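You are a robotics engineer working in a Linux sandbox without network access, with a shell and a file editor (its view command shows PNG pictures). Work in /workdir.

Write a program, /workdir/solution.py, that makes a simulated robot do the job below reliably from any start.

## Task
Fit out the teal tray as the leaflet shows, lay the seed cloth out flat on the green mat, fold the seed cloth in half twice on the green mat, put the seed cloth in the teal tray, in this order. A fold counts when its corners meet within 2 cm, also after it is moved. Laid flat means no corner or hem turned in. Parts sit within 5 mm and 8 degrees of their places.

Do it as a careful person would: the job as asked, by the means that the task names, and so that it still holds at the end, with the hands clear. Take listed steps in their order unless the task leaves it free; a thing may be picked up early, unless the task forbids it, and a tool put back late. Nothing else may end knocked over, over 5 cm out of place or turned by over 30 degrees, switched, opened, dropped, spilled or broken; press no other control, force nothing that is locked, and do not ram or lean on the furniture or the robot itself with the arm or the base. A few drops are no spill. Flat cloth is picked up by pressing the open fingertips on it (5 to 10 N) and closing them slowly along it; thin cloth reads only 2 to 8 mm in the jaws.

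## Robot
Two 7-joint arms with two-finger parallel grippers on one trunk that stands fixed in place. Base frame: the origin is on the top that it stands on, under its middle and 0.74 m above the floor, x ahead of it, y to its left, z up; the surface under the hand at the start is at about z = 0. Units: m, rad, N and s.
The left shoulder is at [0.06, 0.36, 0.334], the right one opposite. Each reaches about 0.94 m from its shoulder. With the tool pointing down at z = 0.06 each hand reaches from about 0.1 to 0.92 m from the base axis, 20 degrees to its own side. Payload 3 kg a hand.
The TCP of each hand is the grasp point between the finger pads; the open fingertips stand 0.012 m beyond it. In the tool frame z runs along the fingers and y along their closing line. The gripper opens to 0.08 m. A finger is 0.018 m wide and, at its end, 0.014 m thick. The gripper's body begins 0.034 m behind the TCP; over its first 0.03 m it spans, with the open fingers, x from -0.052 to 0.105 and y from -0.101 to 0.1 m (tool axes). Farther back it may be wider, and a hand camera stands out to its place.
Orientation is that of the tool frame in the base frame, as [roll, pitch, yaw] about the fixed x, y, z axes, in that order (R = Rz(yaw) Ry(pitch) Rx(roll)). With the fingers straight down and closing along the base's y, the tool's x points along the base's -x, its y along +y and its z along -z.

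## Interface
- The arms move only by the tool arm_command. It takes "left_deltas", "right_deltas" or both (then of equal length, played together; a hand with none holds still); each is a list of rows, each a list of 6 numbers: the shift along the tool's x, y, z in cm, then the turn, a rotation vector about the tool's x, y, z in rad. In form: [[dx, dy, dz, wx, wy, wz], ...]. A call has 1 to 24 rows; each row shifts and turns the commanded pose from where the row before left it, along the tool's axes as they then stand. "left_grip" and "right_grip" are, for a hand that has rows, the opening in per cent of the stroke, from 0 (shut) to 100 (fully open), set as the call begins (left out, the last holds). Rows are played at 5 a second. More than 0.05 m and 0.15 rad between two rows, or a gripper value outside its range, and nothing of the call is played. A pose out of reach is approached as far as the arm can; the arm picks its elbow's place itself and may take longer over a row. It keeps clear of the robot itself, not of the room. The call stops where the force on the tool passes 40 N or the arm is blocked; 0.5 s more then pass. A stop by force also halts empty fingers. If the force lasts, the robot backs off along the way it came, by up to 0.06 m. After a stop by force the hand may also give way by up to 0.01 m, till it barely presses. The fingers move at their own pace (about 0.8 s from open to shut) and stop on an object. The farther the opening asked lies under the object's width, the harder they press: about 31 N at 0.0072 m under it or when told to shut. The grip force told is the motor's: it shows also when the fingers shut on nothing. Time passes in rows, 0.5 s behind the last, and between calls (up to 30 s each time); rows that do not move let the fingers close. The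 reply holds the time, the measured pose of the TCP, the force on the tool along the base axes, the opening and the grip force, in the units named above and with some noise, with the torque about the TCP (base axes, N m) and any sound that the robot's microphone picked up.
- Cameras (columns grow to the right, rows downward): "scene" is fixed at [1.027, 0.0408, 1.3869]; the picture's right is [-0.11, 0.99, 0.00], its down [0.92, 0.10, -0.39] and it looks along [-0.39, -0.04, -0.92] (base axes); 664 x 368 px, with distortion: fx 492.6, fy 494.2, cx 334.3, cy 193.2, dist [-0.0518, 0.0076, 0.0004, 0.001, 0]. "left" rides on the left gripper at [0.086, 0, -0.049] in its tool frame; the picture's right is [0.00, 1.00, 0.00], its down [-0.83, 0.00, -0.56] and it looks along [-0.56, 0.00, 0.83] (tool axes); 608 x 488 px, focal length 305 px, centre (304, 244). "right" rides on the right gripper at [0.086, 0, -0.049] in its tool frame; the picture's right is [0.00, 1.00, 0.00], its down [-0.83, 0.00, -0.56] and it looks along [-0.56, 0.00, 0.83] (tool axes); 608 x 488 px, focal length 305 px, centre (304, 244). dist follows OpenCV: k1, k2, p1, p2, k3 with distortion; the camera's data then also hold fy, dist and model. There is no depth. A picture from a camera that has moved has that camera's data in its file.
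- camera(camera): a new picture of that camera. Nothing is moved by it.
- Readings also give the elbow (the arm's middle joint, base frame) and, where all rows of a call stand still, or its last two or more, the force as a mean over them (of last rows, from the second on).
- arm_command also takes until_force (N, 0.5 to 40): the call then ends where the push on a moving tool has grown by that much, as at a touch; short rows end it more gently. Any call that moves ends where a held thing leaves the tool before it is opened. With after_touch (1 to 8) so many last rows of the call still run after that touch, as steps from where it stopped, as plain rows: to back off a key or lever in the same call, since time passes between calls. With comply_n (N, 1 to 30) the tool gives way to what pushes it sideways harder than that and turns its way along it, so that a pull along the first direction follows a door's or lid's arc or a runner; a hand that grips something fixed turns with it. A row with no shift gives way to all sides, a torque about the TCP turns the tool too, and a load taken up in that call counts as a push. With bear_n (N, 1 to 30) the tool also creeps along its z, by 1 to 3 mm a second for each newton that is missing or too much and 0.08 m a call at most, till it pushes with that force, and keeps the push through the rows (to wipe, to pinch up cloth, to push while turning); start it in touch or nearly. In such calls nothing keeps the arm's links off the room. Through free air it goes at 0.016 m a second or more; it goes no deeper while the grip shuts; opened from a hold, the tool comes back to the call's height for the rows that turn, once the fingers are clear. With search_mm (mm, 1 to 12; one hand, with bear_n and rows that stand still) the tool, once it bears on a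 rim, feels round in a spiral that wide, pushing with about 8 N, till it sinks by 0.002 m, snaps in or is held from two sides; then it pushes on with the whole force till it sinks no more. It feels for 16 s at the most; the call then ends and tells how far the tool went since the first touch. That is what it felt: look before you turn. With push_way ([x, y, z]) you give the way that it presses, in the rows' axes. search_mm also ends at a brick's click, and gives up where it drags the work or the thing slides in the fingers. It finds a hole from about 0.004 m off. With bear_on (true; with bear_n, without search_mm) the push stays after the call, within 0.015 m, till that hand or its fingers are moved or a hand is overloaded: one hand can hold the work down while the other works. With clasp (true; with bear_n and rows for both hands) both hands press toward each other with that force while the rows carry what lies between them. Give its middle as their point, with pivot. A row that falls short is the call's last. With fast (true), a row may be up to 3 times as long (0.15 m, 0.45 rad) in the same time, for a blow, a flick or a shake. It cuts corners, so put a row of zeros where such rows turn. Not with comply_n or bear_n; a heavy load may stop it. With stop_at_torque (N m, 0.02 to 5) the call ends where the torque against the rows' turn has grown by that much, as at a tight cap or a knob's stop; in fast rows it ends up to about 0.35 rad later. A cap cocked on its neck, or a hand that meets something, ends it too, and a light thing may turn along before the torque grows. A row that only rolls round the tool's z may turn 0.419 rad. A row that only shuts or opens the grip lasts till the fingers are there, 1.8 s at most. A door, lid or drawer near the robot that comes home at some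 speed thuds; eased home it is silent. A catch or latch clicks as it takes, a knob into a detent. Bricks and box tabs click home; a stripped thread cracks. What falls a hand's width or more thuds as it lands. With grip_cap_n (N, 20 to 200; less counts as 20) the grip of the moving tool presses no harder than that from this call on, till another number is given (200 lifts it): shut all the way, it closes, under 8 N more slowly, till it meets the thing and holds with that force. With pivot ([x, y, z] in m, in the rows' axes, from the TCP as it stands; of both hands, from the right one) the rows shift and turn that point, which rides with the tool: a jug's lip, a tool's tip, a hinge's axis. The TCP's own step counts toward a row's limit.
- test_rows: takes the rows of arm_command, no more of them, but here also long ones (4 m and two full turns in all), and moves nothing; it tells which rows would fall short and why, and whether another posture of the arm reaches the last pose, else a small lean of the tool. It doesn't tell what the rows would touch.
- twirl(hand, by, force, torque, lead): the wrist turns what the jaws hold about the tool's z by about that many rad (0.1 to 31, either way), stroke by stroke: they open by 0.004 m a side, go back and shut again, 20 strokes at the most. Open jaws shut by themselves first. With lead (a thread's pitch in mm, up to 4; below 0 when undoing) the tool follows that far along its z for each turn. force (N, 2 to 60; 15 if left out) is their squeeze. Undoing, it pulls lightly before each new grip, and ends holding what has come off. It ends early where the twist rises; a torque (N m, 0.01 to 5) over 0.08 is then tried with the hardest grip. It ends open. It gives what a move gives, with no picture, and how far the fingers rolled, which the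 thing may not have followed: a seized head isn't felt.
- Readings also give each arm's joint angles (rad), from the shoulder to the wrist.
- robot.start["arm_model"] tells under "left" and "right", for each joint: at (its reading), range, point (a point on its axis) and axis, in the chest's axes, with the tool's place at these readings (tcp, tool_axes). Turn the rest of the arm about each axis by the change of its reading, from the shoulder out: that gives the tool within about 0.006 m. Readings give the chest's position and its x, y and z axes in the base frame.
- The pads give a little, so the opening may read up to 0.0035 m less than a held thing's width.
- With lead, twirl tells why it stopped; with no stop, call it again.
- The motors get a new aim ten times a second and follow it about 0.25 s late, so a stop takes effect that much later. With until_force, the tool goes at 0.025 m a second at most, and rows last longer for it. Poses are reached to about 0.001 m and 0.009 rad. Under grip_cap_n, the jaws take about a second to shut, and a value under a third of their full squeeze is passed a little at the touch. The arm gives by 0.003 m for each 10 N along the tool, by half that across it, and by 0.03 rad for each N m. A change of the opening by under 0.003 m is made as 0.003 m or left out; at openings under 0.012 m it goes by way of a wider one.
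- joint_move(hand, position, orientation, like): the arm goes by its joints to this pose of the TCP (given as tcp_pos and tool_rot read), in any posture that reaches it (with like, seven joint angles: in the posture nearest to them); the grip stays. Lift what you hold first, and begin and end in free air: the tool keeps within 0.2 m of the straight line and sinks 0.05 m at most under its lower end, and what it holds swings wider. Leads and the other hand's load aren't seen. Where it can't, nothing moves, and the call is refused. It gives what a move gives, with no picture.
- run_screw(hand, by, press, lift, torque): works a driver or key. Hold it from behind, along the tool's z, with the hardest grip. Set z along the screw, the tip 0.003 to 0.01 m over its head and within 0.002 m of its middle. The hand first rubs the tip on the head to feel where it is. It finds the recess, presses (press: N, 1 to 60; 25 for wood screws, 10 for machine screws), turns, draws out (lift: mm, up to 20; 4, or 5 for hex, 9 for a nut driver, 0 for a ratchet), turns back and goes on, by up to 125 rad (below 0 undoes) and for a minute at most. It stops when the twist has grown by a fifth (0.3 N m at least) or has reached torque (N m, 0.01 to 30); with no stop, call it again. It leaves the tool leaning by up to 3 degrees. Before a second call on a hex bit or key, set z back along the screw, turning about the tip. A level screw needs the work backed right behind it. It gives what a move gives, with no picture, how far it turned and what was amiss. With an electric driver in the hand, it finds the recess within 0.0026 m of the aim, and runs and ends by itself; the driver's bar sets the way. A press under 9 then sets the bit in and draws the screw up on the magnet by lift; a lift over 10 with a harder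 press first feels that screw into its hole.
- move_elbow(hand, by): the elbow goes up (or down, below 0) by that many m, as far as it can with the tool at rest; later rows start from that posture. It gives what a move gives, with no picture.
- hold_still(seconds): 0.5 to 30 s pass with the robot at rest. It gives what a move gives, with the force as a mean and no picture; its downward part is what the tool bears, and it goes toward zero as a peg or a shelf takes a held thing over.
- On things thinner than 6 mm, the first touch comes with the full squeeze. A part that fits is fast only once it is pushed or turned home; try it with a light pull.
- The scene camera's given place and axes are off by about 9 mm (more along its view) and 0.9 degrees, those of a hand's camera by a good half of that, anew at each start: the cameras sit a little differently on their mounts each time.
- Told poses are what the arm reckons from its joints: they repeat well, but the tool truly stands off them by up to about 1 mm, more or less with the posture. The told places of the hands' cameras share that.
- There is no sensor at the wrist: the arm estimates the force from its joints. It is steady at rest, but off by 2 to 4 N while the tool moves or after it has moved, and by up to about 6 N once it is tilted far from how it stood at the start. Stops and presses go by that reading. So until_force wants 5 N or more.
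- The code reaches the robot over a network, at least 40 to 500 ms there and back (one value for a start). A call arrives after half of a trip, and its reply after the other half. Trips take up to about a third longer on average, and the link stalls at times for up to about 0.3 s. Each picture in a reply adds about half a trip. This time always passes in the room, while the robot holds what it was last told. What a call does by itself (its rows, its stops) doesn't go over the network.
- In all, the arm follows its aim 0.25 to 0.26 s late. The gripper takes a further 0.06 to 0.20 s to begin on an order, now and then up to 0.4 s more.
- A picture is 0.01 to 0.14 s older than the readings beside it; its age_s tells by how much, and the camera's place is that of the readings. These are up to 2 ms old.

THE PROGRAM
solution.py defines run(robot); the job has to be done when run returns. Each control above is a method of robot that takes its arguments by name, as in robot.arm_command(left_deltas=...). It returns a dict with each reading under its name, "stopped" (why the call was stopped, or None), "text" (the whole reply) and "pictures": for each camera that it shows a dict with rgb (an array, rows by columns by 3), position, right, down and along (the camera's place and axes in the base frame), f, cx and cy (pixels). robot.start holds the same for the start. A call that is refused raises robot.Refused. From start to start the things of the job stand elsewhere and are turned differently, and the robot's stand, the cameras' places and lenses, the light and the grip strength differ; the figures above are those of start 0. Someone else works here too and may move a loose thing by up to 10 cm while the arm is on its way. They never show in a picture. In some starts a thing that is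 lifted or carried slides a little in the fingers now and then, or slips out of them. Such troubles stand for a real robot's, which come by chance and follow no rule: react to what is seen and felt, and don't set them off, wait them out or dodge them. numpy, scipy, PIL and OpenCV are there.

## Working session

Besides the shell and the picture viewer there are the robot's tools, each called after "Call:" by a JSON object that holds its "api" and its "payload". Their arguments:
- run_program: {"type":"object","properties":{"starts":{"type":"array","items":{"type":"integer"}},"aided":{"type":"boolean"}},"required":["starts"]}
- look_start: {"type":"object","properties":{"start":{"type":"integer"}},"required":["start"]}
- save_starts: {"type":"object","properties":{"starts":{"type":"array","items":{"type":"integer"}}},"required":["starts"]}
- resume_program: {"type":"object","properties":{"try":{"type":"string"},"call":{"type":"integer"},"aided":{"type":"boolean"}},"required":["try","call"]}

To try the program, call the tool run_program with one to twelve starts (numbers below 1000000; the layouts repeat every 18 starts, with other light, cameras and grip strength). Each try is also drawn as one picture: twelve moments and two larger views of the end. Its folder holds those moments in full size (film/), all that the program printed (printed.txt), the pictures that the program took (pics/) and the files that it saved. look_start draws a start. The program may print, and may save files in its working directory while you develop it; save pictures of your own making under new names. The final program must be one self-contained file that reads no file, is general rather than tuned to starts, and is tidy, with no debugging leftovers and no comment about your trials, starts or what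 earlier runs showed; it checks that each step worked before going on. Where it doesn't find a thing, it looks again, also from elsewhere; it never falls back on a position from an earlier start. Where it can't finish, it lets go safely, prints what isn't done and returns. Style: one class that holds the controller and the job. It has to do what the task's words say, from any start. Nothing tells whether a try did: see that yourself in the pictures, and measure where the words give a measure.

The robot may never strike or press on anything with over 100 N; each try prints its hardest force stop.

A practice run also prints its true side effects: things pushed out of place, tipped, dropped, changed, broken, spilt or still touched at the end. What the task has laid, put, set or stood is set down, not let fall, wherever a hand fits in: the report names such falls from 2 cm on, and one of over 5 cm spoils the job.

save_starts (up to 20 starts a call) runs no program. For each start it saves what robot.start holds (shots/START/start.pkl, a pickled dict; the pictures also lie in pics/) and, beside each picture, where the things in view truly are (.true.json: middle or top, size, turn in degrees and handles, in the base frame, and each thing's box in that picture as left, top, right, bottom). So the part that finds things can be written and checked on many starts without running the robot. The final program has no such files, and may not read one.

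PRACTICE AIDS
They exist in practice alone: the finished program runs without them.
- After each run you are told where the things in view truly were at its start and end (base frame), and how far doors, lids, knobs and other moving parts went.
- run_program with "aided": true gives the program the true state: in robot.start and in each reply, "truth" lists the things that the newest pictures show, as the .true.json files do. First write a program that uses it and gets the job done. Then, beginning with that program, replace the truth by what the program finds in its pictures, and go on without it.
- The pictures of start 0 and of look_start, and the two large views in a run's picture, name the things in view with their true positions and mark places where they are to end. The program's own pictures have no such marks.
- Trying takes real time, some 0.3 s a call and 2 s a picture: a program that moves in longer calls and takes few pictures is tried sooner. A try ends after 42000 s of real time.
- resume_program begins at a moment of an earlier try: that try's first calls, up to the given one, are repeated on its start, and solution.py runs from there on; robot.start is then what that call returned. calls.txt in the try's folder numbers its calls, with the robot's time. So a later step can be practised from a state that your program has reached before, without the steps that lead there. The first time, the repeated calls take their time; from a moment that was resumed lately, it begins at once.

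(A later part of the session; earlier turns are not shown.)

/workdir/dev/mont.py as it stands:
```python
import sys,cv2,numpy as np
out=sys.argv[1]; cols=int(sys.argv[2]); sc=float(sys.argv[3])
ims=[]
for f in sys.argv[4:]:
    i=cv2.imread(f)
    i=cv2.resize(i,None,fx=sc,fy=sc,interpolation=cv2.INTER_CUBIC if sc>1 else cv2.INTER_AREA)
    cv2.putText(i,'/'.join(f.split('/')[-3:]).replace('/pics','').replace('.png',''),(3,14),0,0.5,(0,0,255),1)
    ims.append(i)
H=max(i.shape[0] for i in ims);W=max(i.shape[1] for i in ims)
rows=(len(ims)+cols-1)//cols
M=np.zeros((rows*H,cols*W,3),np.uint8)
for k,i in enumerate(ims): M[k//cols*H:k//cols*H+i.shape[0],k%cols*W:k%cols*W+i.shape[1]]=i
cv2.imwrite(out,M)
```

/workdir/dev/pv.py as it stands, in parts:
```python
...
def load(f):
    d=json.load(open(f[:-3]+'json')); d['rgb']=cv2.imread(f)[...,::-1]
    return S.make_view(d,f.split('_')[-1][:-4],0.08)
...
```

```bash
cd /workdir && cat src/g_cloth.py
```

```text
    # ------------------------------------------------------------ handling the cloth

    def watch_pose(self, hand):
        return camera_pose(self.mat[:2] + [0.0, 0.2 * SIDE[hand]], 0.41, -SIDE[hand] * np.pi / 2, -0.05)

    def rest_pose(self, hand):
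        return pose(self.mat[:2] + [-0.05, 0.38 * SIDE[hand]], 0.3, -SIDE[hand] * np.pi / 2)

    def apart(self, hand, p=None):
        """A pose above a low one, and to the hand's own side of it: the way on which two hands pass each other."""
        p = self.aim[hand] if p is None else p
        return pose(p[:2] + [0.0, 0.1 * SIDE[hand]], 0.22, *p[3:]) if p[2] < 0.2 else p

    def see_cloth(self):
        self.move({hand: [self.apart(hand), self.watch_pose(hand)] for hand in HANDS}, opening=STROKE)
        self.views = [self.look(hand) for hand in HANDS]
        self.unwind()
        self.leaflet = locate_leaflet(self.views, self.mat) or self.leaflet
        edge = cloth_outline(self.views, self.mat, self.leaflet)
        if edge is None:
            raise Trouble("the cloth was not found")
        return edge

    def can_press(self, hand, p, opening):
        on_table = np.abs(p[1] - self.mat[1]) < 0.2 and p[0] < self.mat[0] + 0.2
        return (on_table and in_reach(hand, p) and np.linalg.norm(p[:2] - shoulder(hand)) > STIFF_RANGE
                and self.room_at(p, opening) > 0.003)

    def can_pinch(self, grips):
        """Whether both hands can make their pinches at once."""
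        gap = min(gap_between(*(grips[hand].stages[k][0] for hand in HANDS)) for k in (0, -1))
        return gap > 0.015 and all(self.can_press(hand, grip.pose, grip.opening) for hand, grip in grips.items())

    def grips_at(self, hand, edge, tip):
        """The ways in which a hand can pinch a tip of the cloth, each with a cost."""
        grips = []
        for sign in (1, -1):
            near, hem, far = edge[(tip.index + sign * np.array([4, 10, 22])) % len(edge)]
            inward = sign * left_of(unit(far - near))
            width = chord(edge, hem, inward)
            for yaw in heading(far - near) + np.pi * np.arange(-2, 3):
                grips.append((0.0, hem_grip(hem, inward, yaw) if width > 0.03 else
                              plain_grip(hem + inward * width / 2, yaw, edge)))
        for yaw in heading(tip.inward) + np.pi * np.arange(-2, 3):
            grips.append((0.5 * (tip.angle > 75), plain_grip(tip.point + 0.022 * tip.inward, yaw, edge)))
        return [(cost + sum(0.6 for p in self.misses if np.linalg.norm((p - grip.pose)[:4] * [1, 1, 0, 0.03]) < 0.012), grip)
                for cost, grip in grips if self.can_press(hand, grip.pose, grip.opening)]

    def press(self, poses, force):
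        """Bring the fingertips down from just above their poses until they press on the cloth."""
        self.move(poses, step=0.013)
        self.stay(poses, 6, bear_n=force)
        LOG('pressed', self)

    def gather(self, grips):
        """Press the open fingertips on the cloth, close them slowly along it and lift a little."""
        pressing = {hand: grip for hand, grip in grips.items() if not grip.astride}
        for hand in grips.keys() - pressing.keys():
            self.lower(hand, raised(grips[hand].pose, -0.0088), 0.008)
            for _, gap in grips[hand].stages[1:]:
                self.stay([hand], 1, opening=gap)
        if pressing:
            self.press({hand: grip.pose for hand, grip in pressing.items()}, PINCH_FORCE)
        for stage in zip(*(grip.stages[1:] for grip in pressing.values())):
            self.move({hand: pose(p, self.aim[hand][2], *p[3:]) for hand, (p, _) in zip(pressing, stage)}, step=0.0112, rest=1,
                      bear_n=PINCH_FORCE, **{hand + "_grip": 100 * gap / STROKE for hand, (_, gap) in zip(pressing, stage)})
            jammed = [hand for hand in pressing if np.linalg.norm(self.force(hand)) > 25 or "limit" in (self.state["stopped"] or "")]
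            if jammed:
                self.move({hand: raised(self.aim[hand], 0.003) for hand in jammed})
                break
        LOG('pinch', self)
        self.stay(grips, 2, opening=0.0)
        self.move({hand: raised(self.aim[hand], 0.015) for hand in grips}, opening=0.0, rest=1)
        LOG('lifted', self)

    def pinch(self, grips, least=0.0008, tries=1):
        """Pinch the cloth up with one hand or both; returns whether they hold enough of it.

        A hand that has no grip to make is taken out of the way.
        """
        paths = {hand: [self.rest_pose(hand)] * 2 for hand in HANDS}
        paths.update({hand: [self.apart(hand, grip.pose), raised(grip.pose, 0.12)] for hand, grip in grips.items()})
        self.move(paths)
        missed = grips
        for _ in range(tries):
            self.move({hand: raised(grip.pose, 0.025) for hand, grip in missed.items()}, rest=1,
                      **{hand + "_grip": 100 * grip.opening / STROKE for hand, grip in missed.items()})
            if any(np.linalg.norm((self.aim[hand] - grip.pose)[:2]) > 0.006 for hand, grip in missed.items()):
                NOTE('   NOT THERE')
                break
            self.gather(missed)
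            missed = {hand: grip for hand, grip in grips.items() if self.width(hand) < least}
            if not missed:
                return True
        self.misses += [grip.pose for grip in missed.values()]
        self.let_go(grips)
        return False

    def let_go(self, hands, lift=0.1):
        self.stay(hands, 1, opening=0.03)
        self.move({hand: raised(self.aim[hand], lift) for hand in hands}, rest=1)

    def sweep(self, hem, outward):
        """Smooth a hem out to a point: one finger pins the cloth while the opening jaws slide the other over it."""
        options = [(abs(yaw - self.aim[hand][3]) + 8 * np.linalg.norm(hem - self.aim[hand][:2]), hand, stroke_to(hem, outward, yaw))
                   for hand in HANDS for yaw in heading(outward) + np.pi * np.arange(-2.5, 3)]
        options = [(cost, hand, stroke) for cost, hand, stroke in options if all(self.can_press(hand, *stage) for stage in stroke)]
        if not options:
            NOTE('   no sweep', hem, outward)
            return
        _, hand, stroke = min(options, key=lambda option: option[0])
        start = stroke[0][0]
        self.rise([OTHER[hand]])
        self.move({OTHER[hand]: self.rest_pose(OTHER[hand])})
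        self.move({hand: [pose(self.aim[hand], max(self.aim[hand][2], 0.12), *self.aim[hand][3:]), raised(start, 0.1), raised(start, 0.035)]}, opening=0.0)
        self.press({hand: raised(start, 0.009)}, 6)
        for p, opening in stroke[1:]:
            self.move({hand: pose(p, self.aim[hand][2], *p[3:])}, step=0.0135, rest=1, opening=opening, bear_n=6)
        LOG('swept', self, [hand])
        self.move({hand: raised(self.aim[hand], 0.04)}, rest=1)

    def stroke_corners(self, corners, facing):
        """Glide the fingertips out over both corners of a hem, which lays them down if they stand up."""
        facing = hem_of(corners, facing).facing
        strokes = {}
        for hand, corner in zip(HANDS, sorted(end_of(corners, way(facing)), key=lambda corner: -corner[1])):
            aside = SIDE[hand] * np.sign(np.cos(facing)) * left_of(way(facing))
            yaw = wrap(facing + SIDE[hand] * np.pi / 2) - SIDE[hand] * np.pi / 2
            for pitch in (0.0, 0.07, 0.15):
                end = pose(corner - 0.005 * way(facing) - (GLIDE_OPENING / 2 + 0.011) * aside, GLIDE_HEIGHT + 0.009 * pitch, yaw, pitch)
                start = shifted(raised(end, 0.007), -0.04 * way(facing) - 0.012 * aside)
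                if all(in_reach(hand, p) and self.room_at(p, GLIDE_OPENING) > 0.003 for p in (start, end)):
                    strokes[hand] = [self.apart(hand, start), raised(start, 0.1), raised(start, 0.015), start, end]
                    break
        together = len(strokes) == 2 and gap_between(*(strokes[hand][1] for hand in HANDS)) > 0.015
        NOTE('   stroke', list(strokes), together)
        for hands in [HANDS] if together else [[hand] for hand in strokes]:
            self.move({hand: [self.apart(hand)] + (strokes[hand][:3] if hand in hands else [self.rest_pose(hand)] * 3)
                       for hand in HANDS}, opening=GLIDE_OPENING, rest=1)
            self.move({hand: strokes[hand][3:] for hand in hands}, step=0.005, until_force=7)
            LOG('stroked', self)
            self.move({hand: raised(self.aim[hand], 0.1) for hand in hands}, step=0.025)

    # ------------------------------------------------------------ laying the cloth flat

    def choose_tip(self, edge):
        """The grip for one hand on the tip that sticks out most."""
        options = [(cost - 12 * np.linalg.norm(tip.point - edge.mean(0)) - 4 * tip.point[0] + 0.01 * tip.angle
                    + 0.4 * (way(grip.pose[3]) @ tip.inward < 0) + 0.1 * abs(grip.pose[3] + SIDE[hand] * 2.3)
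                    - 6 * SIDE[hand] * self.mat[1], hand, grip)
                   for tip in cloth_tips(edge) for hand in HANDS for cost, grip in self.grips_at(hand, edge, tip)]
        if not options:
            raise Trouble("no part of the cloth can be reached")
        _, hand, grip = min(options, key=lambda option: option[0])
        return {hand: grip}

    def choose_pair(self, edge, held):
        """The grips for both hands on the most promising two tips, or None."""
        pairs = [(pair_worth(edge, a, b, held), a, b) for a, b in combinations(cloth_tips(edge), 2)]
        best, choice = 0.25, None
        for worth, a, b in sorted(pairs, key=lambda pair: -pair[0]):
            for on_left, on_right in ((a, b), (b, a)) if worth > best else ():
                swing = wrap(np.pi / 2 - heading(on_left.point - on_right.point))
                for (cost_l, left), (cost_r, right) in product(self.grips_at("left", edge, on_left),
                                                               self.grips_at("right", edge, on_right)):
                    askew = abs(left.pose[3] + swing + np.pi / 2) + abs(right.pose[3] + swing - np.pi / 2)
                    score = worth - 0.3 * (cost_l + cost_r) - 0.07 * askew - 0.03 * abs(swing)
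                    if score > best and abs(swing) < 2.0 and self.can_pinch({"left": left, "right": right}):
                        best, choice = score, {"left": left, "right": right}
        return choice

    def whole_hem(self, shape):
        """The grips for both hands near the ends of a straight hem of full length, or None."""
        options = []
        for k, order, insets in product(range(4), (1, -1), product((0.02, 0.035, 0.05, 0.065), repeat=2)):
            along, length = unit(shape.sides[k]), shape.lengths[k]
            swing = wrap(np.pi / 2 - heading(order * along))
            askew = np.abs(unit(shape.sides[[k - 1, (k + 1) % 4]]) @ along).sum()
            if abs(length - CLOTH) < 0.018 and shape.dents[k][0] < 0.02 and askew < 0.45 and abs(swing) < 2.0:
                grips = {hand: hem_grip(shape.corners[k] + (length / 2 + order * SIDE[hand] * (length / 2 - inset)) * along,
                                        left_of(along), -swing - SIDE[hand] * np.pi / 2) for hand, inset in zip(HANDS, insets)}
                options.append((askew + 0.2 * abs(swing) + 5 * sum(insets), grips))
        return next((grips for _, grips in sorted(options, key=lambda option: option[0]) if self.can_pinch(grips)), None)

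    def trail(self, hand):
        """Let the cloth hang from one hand, and trail it across the mat; returns where it was let go."""
        side, mat = SIDE[hand], self.mat[:2]
        yaw = -side * 2.6
        self.move({OTHER[hand]: self.rest_pose(OTHER[hand])})
        start, end = mat + [0.18, 0.16 * side], mat + [-0.08, -0.15 * side]
        self.carry({hand: [raised(self.aim[hand], 0.04), pose(mat, 0.3, yaw), leaning(start, 0.43, yaw, 0.25)]}, rest=3)
        self.carry({hand: [pose(end + 0.15 * (start - end), 0.05, yaw), pose(end, 0.028, -side * np.pi)]}, step=0.03)
        self.let_go([hand])
        return [end]

    def spread(self):
        """Let the cloth hang taut between both hands, and draw it on to the mat; returns where it was let go.

        It is drawn in over the table's edge, which keeps the trailing hem from tucking under.
        """
        left, right = self.aim["left"], self.aim["right"]
        middle, span = (left[:2] + right[:2]) / 2, np.linalg.norm(left[:2] - right[:2])
        start = heading(left - right)
        swing = wrap(np.pi / 2 - start)
        askew = {hand: np.clip(self.aim[hand][3] + swing + SIDE[hand] * np.pi / 2, -1.5, 1.5) for hand in HANDS}

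        def line(ahead, z, width, share, lean=0.0):
            return {hand: leaning(self.mat[:2] + [ahead, SIDE[hand] * width / 2], z,
                                  share * askew[hand] - SIDE[hand] * np.pi / 2, lean) for hand in HANDS}

        share = next((k for k in (1.0, 0.7, 0.4) if gap_between(*line(0.0, 0.4, span, k).values()) > 0.03), 0.0)
        top = line(0.03, 0.38, span, share)
        self.carry({hand: [pose(middle + k * (self.mat[:2] + [0.03, 0.0] - middle) + SIDE[hand] * span / 2 * way(start + k * swing),
                                0.03 + 0.35 * k ** 0.7, self.aim[hand][3] + k * (top[hand][3] - self.aim[hand][3]))
                           for k in (0.03, 0.25, 0.5, 0.75, 1.0)] for hand in HANDS})
        LOG('up', self)
        self.carry(line(0.03, 0.38, 1.4 * CLOTH, share), step=0.01, until_force=5)
        LOG('stretched', self)
        span = min(self.aim["left"][1] - self.aim["right"][1] - 0.005, CLOTH + 0.015)
        ends = product(np.arange(-0.105 if span < CLOTH else -0.045, -0.04, 0.005), (0.0, -0.15, -0.3))
        end, lean = next(((ahead, lean) for ahead, lean in ends
                          if min(map(self.room_at, line(ahead, 0.018, span, share, lean).values())) > 0.008), (-0.04, 0.0))
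        self.carry(line(0.25, 0.34, span, share, 0.35), step=0.025, rest=2)
        self.carry({hand: [line(ahead, z, span, share, tilt)[hand]
                           for ahead, z, tilt in ((0.25, 0.24, 0.35), (0.2, 0.17, 0.35), (end + 0.06, 0.045, 0.0))]
                    for hand in HANDS}, step=0.025)
        self.carry(line(end, 0.018, span, share, lean), step=0.015)
        LOG('laid', self)
        held = [self.aim[hand][:2] for hand in HANDS]
        self.let_go(HANDS, 0.13)
        return held

    def smooth(self, edge):
        """Sweep out the rolled hems and corners of an open cloth, as long as that helps; returns its outline after that."""
        tried, areas, stroked = [], [], False
        while True:
            shape = shape_of(edge)
            if not stroked and is_open(shape) and shape.area > 0.94:
                SHOW(self, edge, {}, 'V[open]')
                for facing in (np.pi, 0.0):
                    self.stroke_corners(hem_crossings(edge), facing)
                edge, stroked = self.see_cloth(), True
                continue
            areas.append(shape.area)
            flaws = [(hem, outward) for hem, outward in flaws_of(shape)
                     if not any(np.linalg.norm(hem - old) < 0.06 and outward @ old_way > 0.9 for old, old_way in tried)]
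            in_vain = len(areas) > SWEEPS or (len(areas) > 4 and areas[-1] < areas[-5] + 0.01)
            if in_vain or not flaws or not is_open(shape) or lies_flat(shape):
                return edge
            SHOW(self, edge, {'left': stroke_to(*flaws[0], heading(flaws[0][1]) + np.pi / 2)[-1][0]}, 'sweep')
            tried.append(flaws[0])
            self.sweep(*flaws[0])
            edge = self.see_cloth()

    def square_up(self, edge):
        """Stretch a flat cloth that is out of square along its shorter diagonal; returns its outline after that.

        It is stretched a little too far, since part of the stretch goes back once the cloth is lifted.
        """
        sense = np.sign(skew_of(edge) - BEST_SKEW)
        for _ in range(3 if abs(skew_of(edge) - BEST_SKEW) > 0.003 else 0):
            excess = sense * (skew_of(edge) - BEST_SKEW) + 0.005
            corners = hem_crossings(edge)
            outward = way(hem_of(corners, np.pi / 2).facing + sense * np.pi / 4)
            poses = {}
            for hand, radius in product(HANDS, np.linspace(0.07, 0.17, 11)):
                p = pose(corners.mean(0) + SIDE[hand] * radius * outward, TIP + 0.01, -SIDE[hand] * np.pi / 2)
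                if self.can_press(hand, p, 0.0):
                    poses[hand] = p
            NOTE('   square %.1f' % (1000 * skew_of(edge)), *[np.round(1000 * np.linalg.norm(p[:2] - corners.mean(0))) for p in poses.values()])
            if excess < 0.003 or len(poses) < 2:
                break
            pull = min(0.002 + excess, 0.016)
            self.move({hand: [raised(p, 0.1), raised(p, 0.025)] for hand, p in poses.items()}, opening=0.0, rest=1)
            self.press(poses, 6)
            self.move({hand: shifted(self.aim[hand], SIDE[hand] * pull / 2 * outward) for hand in HANDS}, step=0.002, rest=2, bear_n=6)
            LOG('pulled', self)
            self.move({hand: raised(self.aim[hand], 0.04) for hand in HANDS}, step=0.01)
            edge = self.see_cloth()
        return edge

    def lay_flat(self):
        """Open the cloth out pass by pass; returns its outline once it lies flat.

        A cloth whose front left corner curls up is turned over, since the folds leave that corner free on top.
        """
        held, areas, turns = [], [], 0
        for passes in range(PASSES):
            edge = self.smooth(self.see_cloth())
            shape = shape_of(edge)
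            if lies_flat(shape, np.interp(passes, (8, PASSES), (0.01, 0.018))):
                SHOW(self, edge, {}, 'FLAT %.1f' % (1000 * curl_of(self.views, self.mat, self.leaflet)))
                if curl_of(self.views, self.mat, self.leaflet) < 0.0033 or turns >= 3:
                    edge = self.square_up(edge)
                    shape = shape_of(edge)
                    if lies_flat(shape, 0.018):
                        return edge
                areas, turns = [], turns + 1
            areas.append(shape.area)
            stuck = len(areas) > 7 or (len(areas) > 3 and max(areas[-4:]) < min(0.65, areas[-4] + 0.05))
            grips = self.whole_hem(shape) if shape.area > 0.7 and not stuck and not self.misses else None
            grips = grips or (self.choose_pair(edge, held) if shape.area > 0.19 and not stuck else None)
            grips = grips or self.choose_tip(edge)
            SHOW(self, edge, {h: g.pose for h, g in grips.items()})
            if not self.pinch(grips):
                continue
            self.misses = []
            try:
                held = self.spread() if len(grips) == 2 else self.trail(*grips)
            except Trouble:
                LOG('slip', self)
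                held = self.recover_cloth()
            if len(held) < 2:
                areas = []
        raise Trouble("the cloth would not lie flat")

    def recover_cloth(self):
        """After a slip or a stop, trail the cloth out with a hand that still holds it, or at least set it down on the mat."""
        holding = [hand for hand in HANDS if self.holds(hand) and self.width(hand) < 0.02]
        if holding:
            hand = min(holding, key=self.width)
            self.stay([OTHER[hand]], 1, opening=STROKE)
            with suppress(Trouble):
                return self.trail(hand)
            self.set_down(hand)
        self.let_go(HANDS)
        return []

    # ------------------------------------------------------------ folding the cloth

    def fold_once(self, edge):
        """Lift the cloth by both ends of its middle line till the halves hang together, and draw it on to the mat.

        Returns whether the hands got hold of it.
        """
        corners = hem_crossings(edge)
        left, right = (hem_of(corners, SIDE[hand] * np.pi / 2).middle for hand in HANDS)
        middle, line = (left + right) / 2, heading(left - right)
        reach = (edge[np.abs(cross(way(line), edge - middle)) < 0.015] - middle) @ way(line)
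        middle = middle + (reach.max() + reach.min()) / 2 * way(line)
        span = np.ptp(reach) - 0.04

        def through(*stops):
            return {hand: [leaning(self.mat[:2] + [ahead, SIDE[hand] * span / 2], z, -SIDE[hand] * np.pi / 2, lean)
                           for ahead, z, lean in stops] for hand in HANDS}

        grips = {hand: plain_grip(middle + SIDE[hand] * span / 2 * way(line), line - np.pi * (hand == "left")) for hand in HANDS}
        SHOW(self, edge, {h: g.pose for h, g in grips.items()}, 'fold')
        if not self.can_pinch(grips):
            raise Trouble("the cloth lies out of reach for the first fold")
        if not self.pinch(grips, tries=3):
            return False
        CN(self, 'pinched')
        self.carry({hand: raised(self.aim[hand], 0.06) for hand in HANDS}, step=0.015)
        self.carry(through((0.12, 0.2, 0.0), (0.25, 0.19, 0.3), (0.25, 0.11, 0.3)), step=0.02, rest=2)
        CN(self, 'up')
        self.carry(through((0.2, 0.075, 0.3), (0.02, 0.035, 0.0), (-0.03, 0.022, 0.0)), step=0.015)
        CN(self, 'laid')
        self.let_go(HANDS)
        return True

    def take_ridge(self, edge):
        """Get hold of the once folded cloth at both ends of its middle line; returns whether that worked.

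        The left hand raises the middle of the spine. Both layers then stand up together in a ridge,
        which the right hand takes from its sides, without pressing on the table.
        """
        spine, hems = (hem_of(hem_crossings(edge), facing).middle for facing in (np.pi, 0.0))
        line = heading(hems - spine)
        grip = plain_grip(spine + 0.011 * way(line), line, pitch=0.36)
        for pitch in (0.5, 0.45, 0.4, 0.35):
            astride = pose(spine + 0.122 * way(line), 0.029, line + np.pi, pitch)
            if in_reach("right", astride):
                break
        SHOW(self, edge, {'left': grip.pose, 'right': astride}, 'fold')
        if not (self.can_press("left", grip.pose, grip.opening) and in_reach("right", astride)):
            raise Trouble("the cloth lies out of reach for the second fold")
        if not self.pinch({"left": grip}, tries=3):
            return False
        self.carry({"left": pose(grip.pose, 0.07, line, 0.5)}, step=0.01, rest=1)
        self.move({"right": [self.apart("right", astride), backed(astride, 0.1), backed(astride, 0.035)]}, opening=RIDGE_OPENING, rest=1)
        self.move({"right": astride}, step=0.012, rest=1)
        HEMV(self, 'astride')
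        for gap in closing(RIDGE_OPENING)[1:]:
            self.stay(["right"], 2, opening=gap)
        LOG('lifted', self); HEMV(self, 'pinched')
        if self.width("right") < FOUR_LAYERS:
            self.let_go(["right"])
            self.move({"left": grip.pose}, step=0.015)
            self.let_go(["left"])
            return False
        return True

    def fold_again(self, edge):
        """Lift the folded cloth by its middle line, turn it and draw it on to the mat; returns whether the hands got hold of it."""
        if not self.take_ridge(edge):
            return False
        left, right = self.aim["left"], self.aim["right"]
        middle, span, turn = (left + right)[:2] / 2, np.linalg.norm((left - right)[:3]) - 0.001, left[3] + np.pi / 2

        def both(point, z, yaw=0.0, lean=0.0, lying=0.0):
            poses = {hand: leaning(point + SIDE[hand] * span / 2 * left_of(way(yaw)), z, yaw - SIDE[hand] * np.pi / 2, lean)
                     + [0, 0, 0, 0, pitch, 0] for hand, pitch in zip(HANDS, (0.38, 0.3))}
            poses["left"][:3] += RIDGE_DEPTH * np.array([-lying, 0.0, 1 - lying])
            return poses

        def through(*stops):
            return {hand: [both(*stop)[hand] for stop in stops] for hand in HANDS}

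        def ahead(by):
            return self.mat[:2] + [by, 0.0]

        top = middle + [0.035, -0.5 * middle[1]]
        self.carry(through((middle, 0.065, turn), (middle, 0.13, turn), (top, 0.175, turn)), step=0.014, rest=1)
        NOTE('   J', np.round(self.state['left_joint angles'], 2), np.round(self.state['right_joint angles'], 2))
        self.carry(through(*((top + k * (ahead(0.12) - top), 0.175, (1 - k) * turn) for k in np.linspace(0, 1, 9)[1:])),
                   step=0.02, rest=3)
        FULL(self, 'turned', 'right')
        self.carry(through((ahead(0.275), 0.175, 0.0, 0.3), (ahead(0.275), 0.095, 0.0, 0.3)), step=0.02, rest=2)
        self.carry(through((ahead(0.2), 0.065, 0.0, 0.3, 0.3), (ahead(0.08), 0.035, 0.0, 0.2, 0.8), (ahead(0.03), 0.027, 0.0, 0.15, 1.0)),
                   step=0.015)
        LOG('laid', self); CN(self, 'laid')
        self.let_go(HANDS)
        return True

    def fold(self, edge):
        """Fold the flat cloth twice, so that its middle ends as the rear left corner; returns its outline."""
        NOTE('   skew %.1f' % (1000 * skew_of(edge)))
        for folds, make in ((1, self.fold_once), (2, self.fold_again)):
            for _ in range(GIVE_UP):
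                made = make(edge)
                edge = self.see_cloth()
                CN(self, 'FOLDED' if made else 'MISSED', 0, False)
                if made or not (lies_flat(shape_of(edge), 0.018) or is_folded(edge, 1)):
                    break
            if not is_folded(edge, folds):
                SHOW(self, edge, {}, 'BAD')
                raise Trouble("a fold did not come out square")
        return edge

    # ------------------------------------------------------------ putting the cloth in the tray

    def take_stack(self):
        """Take the folded cloth by its closed corner, which points to the left and the rear."""
        for _ in range(GIVE_UP):
            edge = self.see_cloth()
            corners = hem_crossings(edge)
            corner = corners[np.argmax(corners @ way(2.0))]
            inward = unit(corners.mean(0) - corner)
            grip = plain_grip(corner + 0.02 * inward, heading(inward), edge, opening=WIDE_OPENING)
            SHOW(self, edge, {'left': grip.pose}, 'take')
            if self.room_at(grip.pose, grip.opening) > 0.003 and self.pinch({"left": grip}, 0.002):
                return
        raise Trouble("the folded cloth could not be picked up")

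    def stow(self):
        """Draw the folded cloth over the rim and into the tray, its closed corner first; returns its outline there.

        The hand leans over the cloth, which keeps the layers from rising in a cone and shifting.
        """
        def in_tray(x, y, z, yaw, roll=0.0):
            return beside(self.tray, (x, y), z) + [0, 0, 0, yaw, -0.6, roll]

        for _ in range(GIVE_UP):
            self.see_tray("left")
            self.take_stack()
            CN(self, 'taken')
            self.carry({"left": [raised(self.aim["left"], 0.01), in_tray(0.06, -0.16, 0.054, -1.5)]}, step=0.015, rest=1)
            if self.tray_stayed("left"):
                break
            self.let_go(["left"])
        else:
            raise Trouble("the tray would not stay in its place")
        CN(self, 'near', 0, False)
        self.carry({"left": [in_tray(0.08, -0.07, 0.054, -1.55), in_tray(0.06, -0.022, 0.051, -1.3),
                             in_tray(0.01, 0.021, 0.05, -1.0, -0.05), in_tray(-0.055, 0.062, 0.05, -0.55, -0.15)]}, step=0.015, rest=1)
        LOG('stowed', self, ['left']); CN(self, 'stowed')
        self.let_go(["left"])
        edge = self.see_cloth_in_tray()
        CN(self, 'END', 0, False); self._views = self._views[-1:] * 2; SHOW(self, edge, {}, 'end', 0.25)
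        if edge is None or np.abs((edge - self.tray[:2]) @ turned(self.tray[3])[:2, :2]).max() > TRAY[0] / 2 - 0.008:
            raise Trouble("the cloth does not lie within the tray")
        NOTE('   in tray', is_folded(edge, 2), np.round(1000 * (hem_crossings(edge) - self.tray[:2]) @ turned(self.tray[3])[:2, :2]).tolist())
        return edge

    def see_cloth_in_tray(self):
        """The outline of what lies of the cloth over the tray, or None."""
        self.move({"left": self.aim["left"]}, opening=STROKE)
        self.see_tray("left")
        self.travel("left", camera_pose(beside(self.tray, (0.0, 0.02), 0.0), 0.3, self.tray[3] - np.pi / 2, -0.3))
        return outline_in_tray(self.look("left"), self.tray)

    def unfold(self):
        """Take the cloth by its top layer, wherever it lies, and trail it out on the mat."""
        if any(0.0008 < self.width(hand) < 0.02 for hand in HANDS) and self.recover_cloth():
            return
        for attempt in range(GIVE_UP):
            edge = self.see_cloth_in_tray()
            if edge is not None and area_of(edge) > 0.012:
                seat = min(SLOTS[1:3], key=lambda slot: abs(slot + 0.026 - cross(way(self.tray[3]), edge.mean(0) - self.tray[:2])))
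                hand, place = "left", beside(self.tray, (0.025 - 0.01 * attempt, seat), 0.0)
                grip = plain_grip(place, self.tray[3] - np.pi / 2, opening=HEM_OPENING + 0.012 * attempt)
                grip.pose[2] += TRAY_FLOOR + LATH[2] + 0.006
            else:
                edge = self.see_cloth()
                corner = edge[np.argmax(edge @ way(-np.pi / 4))]
                hand, place = "right", corner + (0.04 + 0.015 * attempt) * unit(edge.mean(0) - corner)
                grip = plain_grip(place, np.pi / 2)
                if not self.can_press(hand, grip.pose, grip.opening):
                    return
            if self.pinch({hand: grip}):
                self.move({hand: raised(self.aim[hand], 0.2)}, step=0.025)
                self.recover_cloth()
                return
```

```bash
cd /workdir && cat > dev/t_flatpics.py <<'E'
import sys,glob,json,cv2,numpy as np
run=sys.argv[1]
def cream(f):
    i=cv2.imread(f); h=cv2.cvtColor(i,cv2.COLOR_BGR2HSV)
    g=((h[...,0]>45)&(h[...,0]<84)&(h[...,1]>40))
    return g.mean()
flat=[];end=[];f2=[]
for d in sorted(glob.glob('runs/%s_start*'%run),key=lambda d:int(d.split('start')[1])):
    fs=sorted(glob.glob(d+'/pics/*_left.json'),key=lambda f:int(f.split('/')[-1].split('_')[0]))
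    w=[f for f in fs if abs(json.load(open(f))['position'][2]-0.41)<0.012]
    print(d,[(f.split('/')[-1].split('_')[0],round(cream(f[:-4]+'png'),2)) for f in w[-40:]])
    flat.append(w[-4][:-4]+'png'); end.append(fs[-1][:-4]+'png'); f2.append(w[-2][:-4]+'png')
open('/tmp/flat.txt','w').write(' '.join(flat)); open('/tmp/end.txt','w').write(' '.join(end)); open('/tmp/f2.txt','w').write(' '.join(f2))
E
python3 dev/t_flatpics.py 139 && python3 dev/mont.py /tmp/flat139.png 4 0.75 $(cat /tmp/flat.txt) && python3 dev/mont.py /tmp/end139.png 4 0.75 $(cat /tmp/end.txt)
```

```text
runs/139_start96 [('002', np.float64(0.23)), ('305', np.float64(0.21)), ('327', np.float64(0.19)), ('348', np.float64(0.18)), ('356', np.float64(0.18)), ('380', np.float64(0.19)), ('401', np.float64(0.2)), ('425', np.float64(0.18)), ('450', np.float64(0.09)), ('462', np.float64(0.09)), ('474', np.float64(0.09)), ('485', np.float64(0.09)), ('497', np.float64(0.09)), ('509', np.float64(0.09)), ('521', np.float64(0.09)), ('544', np.float64(0.07)), ('554', np.float64(0.07)), ('566', np.float64(0.07)), ('589', np.float64(0.09)), ('600', np.float64(0.09)), ('608', np.float64(0.09)), ('630', np.float64(0.16)), ('663', np.float64(0.2)), ('670', np.float64(0.2))]
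runs/139_start97 [('002', np.float64(0.11)), ('288', np.float64(0.18)), ('312', np.float64(0.16)), ('335', np.float64(0.11)), ('359', np.float64(0.09)), ('370', np.float64(0.09)), ('394', np.float64(0.07)), ('405', np.float64(0.07)), ('417', np.float64(0.07)), ('440', np.float64(0.08)), ('452', np.float64(0.08)), ('473', np.float64(0.14)), ('506', np.float64(0.17)), ('514', np.float64(0.17))]
runs/139_start98 [('002', np.float64(0.23)), ('291', np.float64(0.18)), ('312', np.float64(0.17)), ('336', np.float64(0.09)), ('359', np.float64(0.09)), ('371', np.float64(0.07)), ('382', np.float64(0.07)), ('390', np.float64(0.07)), ('398', np.float64(0.07)), ('419', np.float64(0.14)), ('453', np.float64(0.17)), ('460', np.float64(0.17))]
runs/139_start99 [('002', np.float64(0.03)), ('262', np.float64(0.02)), ('265', np.float64(0.01)), ('353', np.float64(0.03)), ('374', np.float64(0.03)), ('397', np.float64(0.02)), ('421', np.float64(0.02)), ('433', np.float64(0.02)), ('444', np.float64(0.02)), ('456', np.float64(0.02)), ('467', np.float64(0.02)), ('490', np.float64(0.02)), ('509', np.float64(0.01)), ('520', np.float64(0.01)), ('531', np.float64(0.01)), ('539', np.float64(0.01)), ('549', np.float64(0.01)), ('557', np.float64(0.01)), ('579', np.float64(0.02)), ('612', np.float64(0.03)), ('619', np.float64(0.03))]
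runs/139_start100 [('002', np.float64(0.25)), ('414', np.float64(0.21)), ('436', np.float64(0.21)), ('460', np.float64(0.2)), ('483', np.float64(0.17)), ('506', np.float64(0.16)), ('524', np.float64(0.16)), ('542', np.float64(0.15)), ('566', np.float64(0.11)), ('577', np.float64(0.11)), ('588', np.float64(0.1)), ('603', np.float64(0.1)), ('615', np.float64(0.1)), ('626', np.float64(0.1)), ('638', np.float64(0.1)), ('650', np.float64(0.1)), ('673', np.float64(0.09)), ('684', np.float64(0.09)), ('692', np.float64(0.09)), ('701', np.float64(0.09)), ('709', np.float64(0.09)), ('730', np.float64(0.16)), ('763', np.float64(0.2)), ('771', np.float64(0.2))]
runs/139_start101 [('002', np.float64(0.25)), ('275', np.float64(0.2)), ('296', np.float64(0.19)), ('318', np.float64(0.19)), ('343', np.float64(0.18)), ('367', np.float64(0.15)), ('385', np.float64(0.15)), ('409', np.float64(0.09)), ('421', np.float64(0.08)), ('432', np.float64(0.08)), ('435', np.float64(0.08)), ('438', np.float64(0.08)), ('450', np.float64(0.08)), ('461', np.float64(0.08)), ('473', np.float64(0.08)), ('497', np.float64(0.09)), ('508', np.float64(0.08)), ('529', np.float64(0.15)), ('564', np.float64(0.19)), ('571', np.float64(0.19))]
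runs/139_start102 [('466', np.float64(0.07)), ('478', np.float64(0.05)), ('488', np.float64(0.05)), ('500', np.float64(0.05)), ('512', np.float64(0.05)), ('524', np.float64(0.05)), ('535', np.float64(0.05)), ('558', np.float64(0.06)), ('570', np.float64(0.06)), ('592', np.float64(0.06)), ('604', np.float64(0.06)), ('627', np.float64(0.07)), ('637', np.float64(0.06)), ('660', np.float64(0.06)), ('671', np.float64(0.06)), ('680', np.float64(0.06)), ('700', np.float64(0.13)), ('734', np.float64(0.17)), ('745', np.float64(0.17)), ('767', np.float64(0.15)), ('774', np.float64(0.15)), ('796', np.float64(0.14)), ('829', np.float64(0.14)), ('859', np.float64(0.1)), ('884', np.float64(0.08)), ('895', np.float64(0.08)), ('906', np.float64(0.08)), ('918', np.float64(0.08)), ('930', np.float64(0.08)), ('941', np.float64(0.08)), ('965', np.float64(0.08)), ('976', np.float64(0.08)), ('987', np.float64(0.08)), ('998', np.float64(0.08)), ('1009', np.float64(0.07)), ('1020', np.float64(0.07)), ('1029', np.float64(0.07)), ('1049', np.float64(0.13)), ('1082', np.float64(0.17)), ('1089', np.float64(0.17))]
runs/139_start103 [('002', np.float64(0.23)), ('271', np.float64(0.21)), ('294', np.float64(0.18)), ('315', np.float64(0.18)), ('347', np.float64(0.18)), ('371', np.float64(0.13)), ('396', np.float64(0.09)), ('408', np.float64(0.09)), ('419', np.float64(0.09)), ('431', np.float64(0.09)), ('454', np.float64(0.08)), ('464', np.float64(0.08)), ('473', np.float64(0.08)), ('481', np.float64(0.08)), ('502', np.float64(0.15)), ('535', np.float64(0.19)), ('543', np.float64(0.19))]
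runs/139_start104 [('002', np.float64(0.22)), ('265', np.float64(0.2)), ('287', np.float64(0.18)), ('319', np.float64(0.18)), ('341', np.float64(0.18)), ('373', np.float64(0.14)), ('394', np.float64(0.15)), ('417', np.float64(0.11)), ('440', np.float64(0.1)), ('451', np.float64(0.09)), ('463', np.float64(0.09)), ('475', np.float64(0.09)), ('486', np.float64(0.09)), ('498', np.float64(0.08)), ('521', np.float64(0.08)), ('531', np.float64(0.08)), ('540', np.float64(0.08)), ('548', np.float64(0.08)), ('556', np.float64(0.08)), ('578', np.float64(0.15)), ('612', np.float64(0.19)), ('619', np.float64(0.19))]
runs/139_start105 [('552', np.float64(0.07)), ('584', np.float64(0.15)), ('617', np.float64(0.19)), ('627', np.float64(0.19)), ('651', np.float64(0.16)), ('674', np.float64(0.17)), ('697', np.float64(0.18)), ('721', np.float64(0.18)), ('744', np.float64(0.19)), ('764', np.float64(0.18)), ('795', np.float64(0.17)), ('817', np.float64(0.09)), ('829', np.float64(0.09)), ('840', np.float64(0.09)), ('851', np.float64(0.09)), ('862', np.float64(0.07)), ('874', np.float64(0.06)), ('885', np.float64(0.06)), ('896', np.float64(0.06)), ('919', np.float64(0.08)), ('929', np.float64(0.07)), ('940', np.float64(0.07)), ('952', np.float64(0.07)), ('963', np.float64(0.07)), ('975', np.float64(0.07)), ('998', np.float64(0.08)), ('1008', np.float64(0.08)), ('1019', np.float64(0.08)), ('1042', np.float64(0.08)), ('1052', np.float64(0.07)), ('1063', np.float64(0.07)), ('1074', np.float64(0.07)), ('1097', np.float64(0.08)), ('1107', np.float64(0.08)), ('1115', np.float64(0.08)), ('1124', np.float64(0.08)), ('1132', np.float64(0.08)), ('1164', np.float64(0.15)), ('1196', np.float64(0.19)), ('1204', np.float64(0.19))]
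runs/139_start106 [('002', np.float64(0.23)), ('285', np.float64(0.17)), ('288', np.float64(0.12)), ('356', np.float64(0.2)), ('378', np.float64(0.17)), ('399', np.float64(0.14)), ('406', np.float64(0.14)), ('430', np.float64(0.1)), ('441', np.float64(0.1)), ('454', np.float64(0.11)), ('465', np.float64(0.09)), ('479', np.float64(0.08)), ('490', np.float64(0.08)), ('503', np.float64(0.08)), ('526', np.float64(0.07)), ('537', np.float64(0.07)), ('549', np.float64(0.07)), ('572', np.float64(0.07)), ('582', np.float64(0.06)), ('603', np.float64(0.14)), ('636', np.float64(0.18)), ('643', np.float64(0.18))]
runs/139_start107 [('619', np.float64(0.12)), ('645', np.float64(0.09)), ('658', np.float64(0.09)), ('669', np.float64(0.09)), ('680', np.float64(0.09)), ('692', np.float64(0.09)), ('716', np.float64(0.09)), ('729', np.float64(0.09)), ('740', np.float64(0.09)), ('751', np.float64(0.09)), ('763', np.float64(0.09)), ('785', np.float64(0.07)), ('796', np.float64(0.07)), ('807', np.float64(0.07)), ('819', np.float64(0.07)), ('843', np.float64(0.07)), ('853', np.float64(0.07)), ('876', np.float64(0.07)), ('886', np.float64(0.07)), ('909', np.float64(0.07)), ('919', np.float64(0.07)), ('941', np.float64(0.06)), ('953', np.float64(0.07)), ('964', np.float64(0.07)), ('984', np.float64(0.14)), ('1018', np.float64(0.18)), ('1028', np.float64(0.18)), ('1052', np.float64(0.15)), ('1074', np.float64(0.15)), ('1106', np.float64(0.08)), ('1116', np.float64(0.08)), ('1127', np.float64(0.08)), ('1138', np.float64(0.08)), ('1150', np.float64(0.08)), ('1162', np.float64(0.08)), ('1184', np.float64(0.07)), ('1194', np.float64(0.07)), ('1215', np.float64(0.14)), ('1248', np.float64(0.18)), ('1256', np.float64(0.18))]
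```

View /tmp/flat139.png

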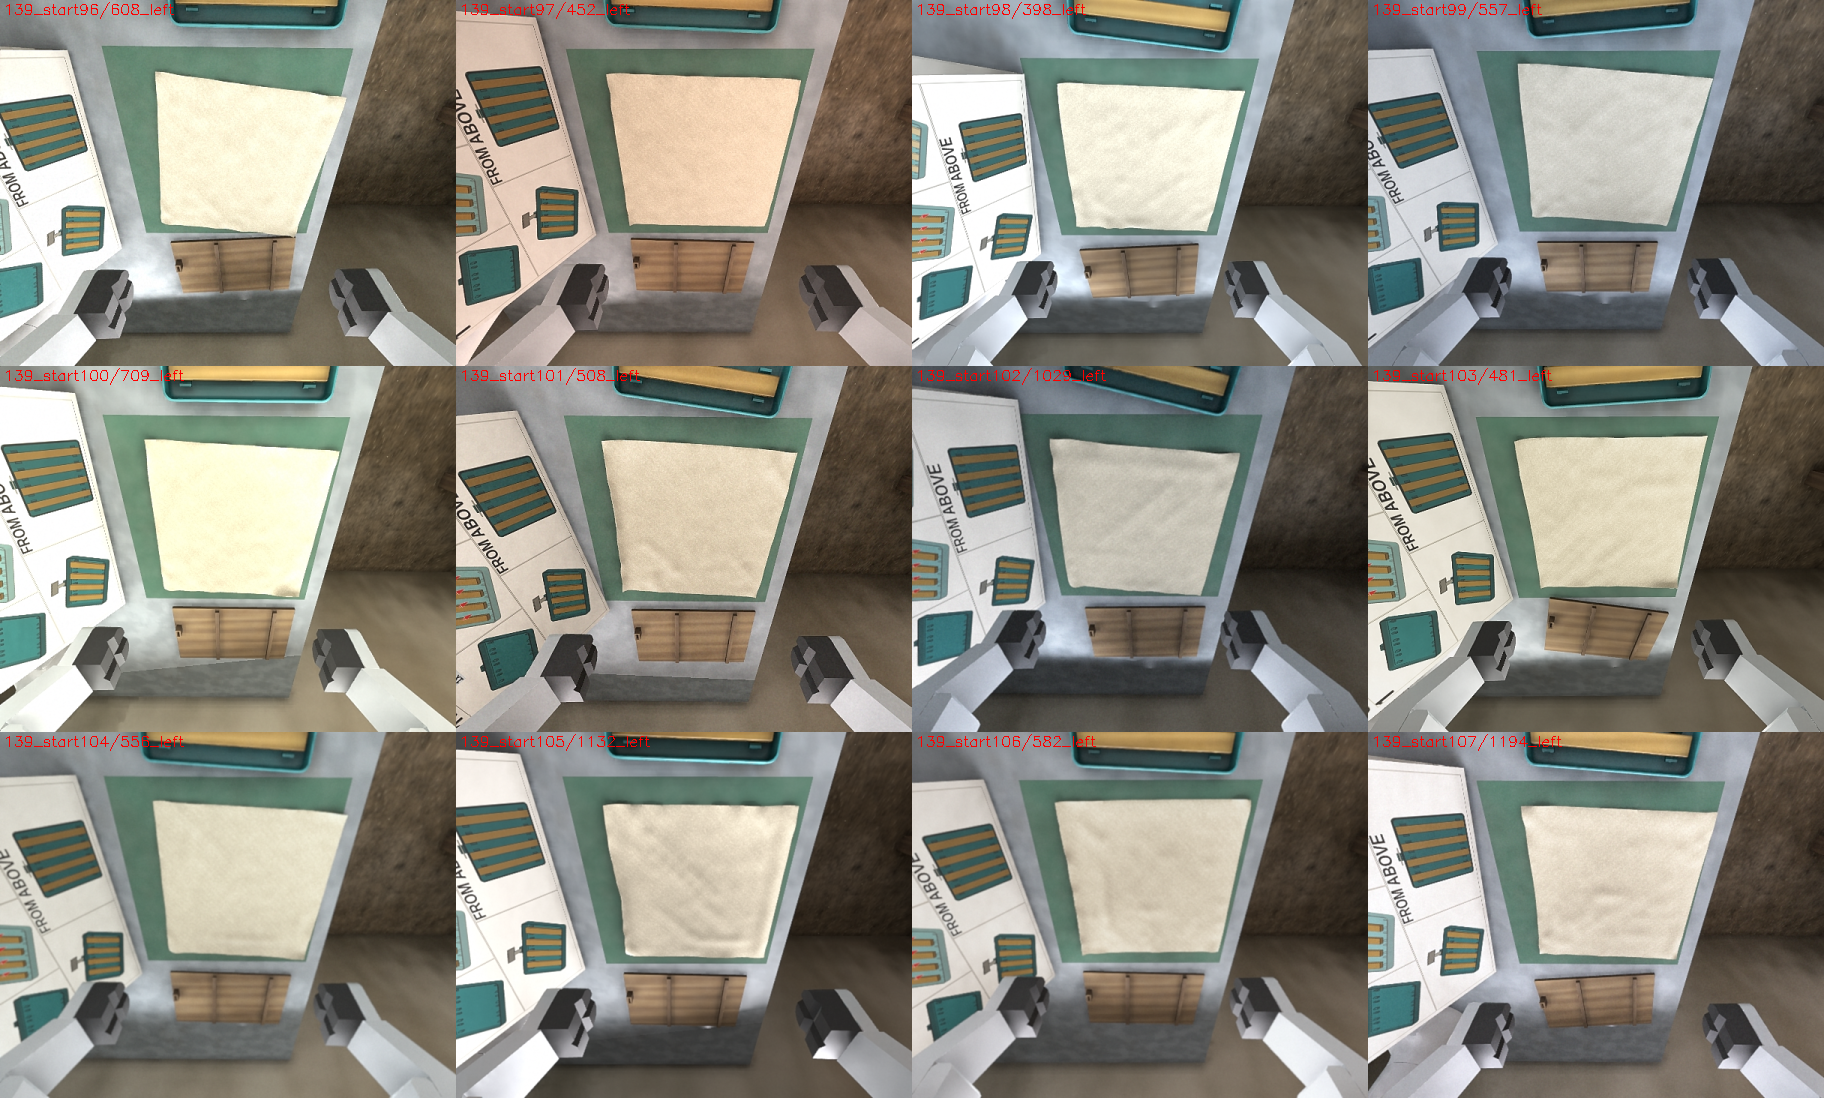

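View /tmp/end139.png

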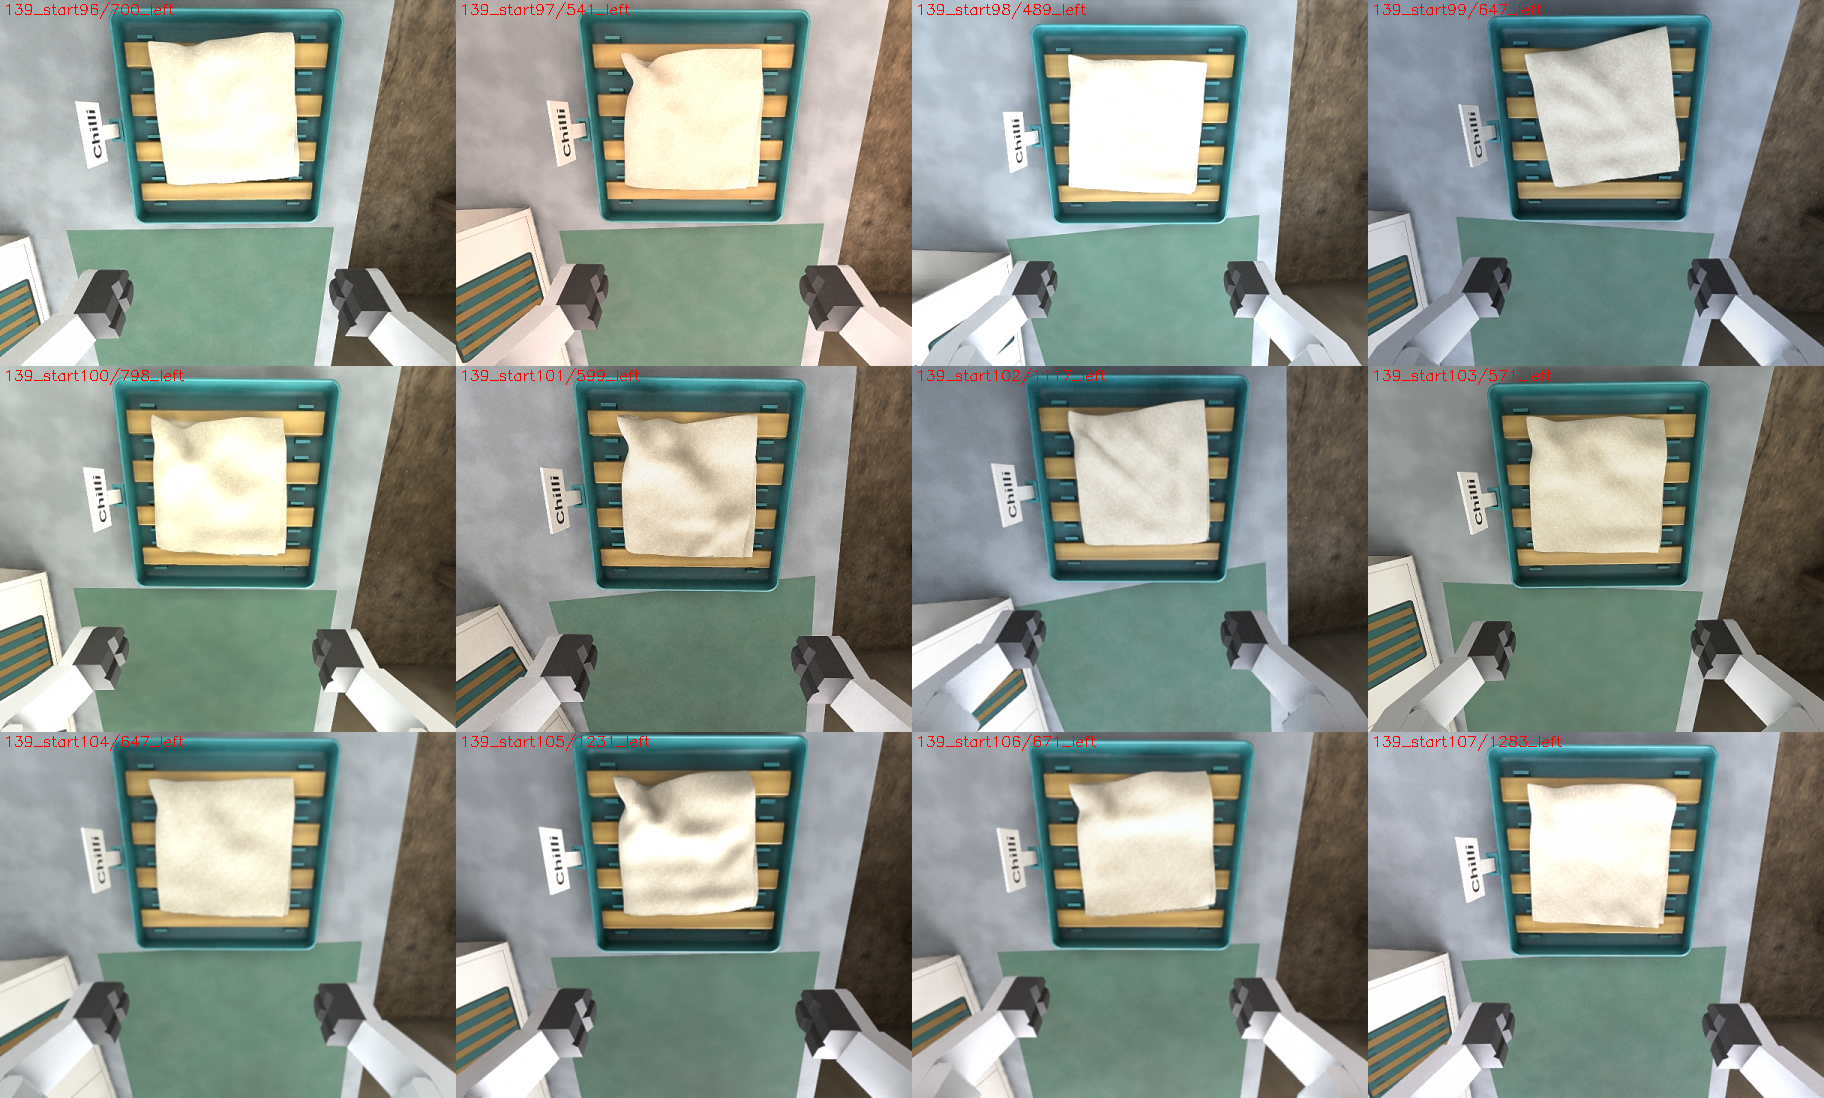

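```bash
cd /workdir && python3 dev/mont.py /tmp/c.png 2 1.3 runs/139_start100/pics/710_right.png runs/139_start103/pics/482_right.png runs/139_start96/pics/609_right.png runs/139_start106/pics/583_right.png; ls runs/139_start102/pics | grep png | awk -F_ '$1>730 && $1<770' | tr '\n' ' '; echo; ls runs/139_start105/pics | grep png | awk -F_ '$1>610 && $1<655'| tr '\n' ' '; echo; ls runs/139_start107/pics | grep png | awk -F_ '$1>1010 && $1<1055'| tr '\n' ' '; python3 dev/mont.py /tmp/d.png 3 1.0 runs/139_start102/pics/735_right.png runs/139_start105/pics/618_right.png runs/139_start107/pics/1019_right.png
```

```text
734_left.png 735_right.png 741_left.png 743_left.png 745_left.png 746_right.png 767_left.png 768_right.png 
617_left.png 618_right.png 623_left.png 625_left.png 627_left.png 628_right.png 651_left.png 652_right.png 
1018_left.png 1019_right.png 1024_left.png 1026_left.png 1028_left.png 1029_right.png 1052_left.png 1053_right.png 
```

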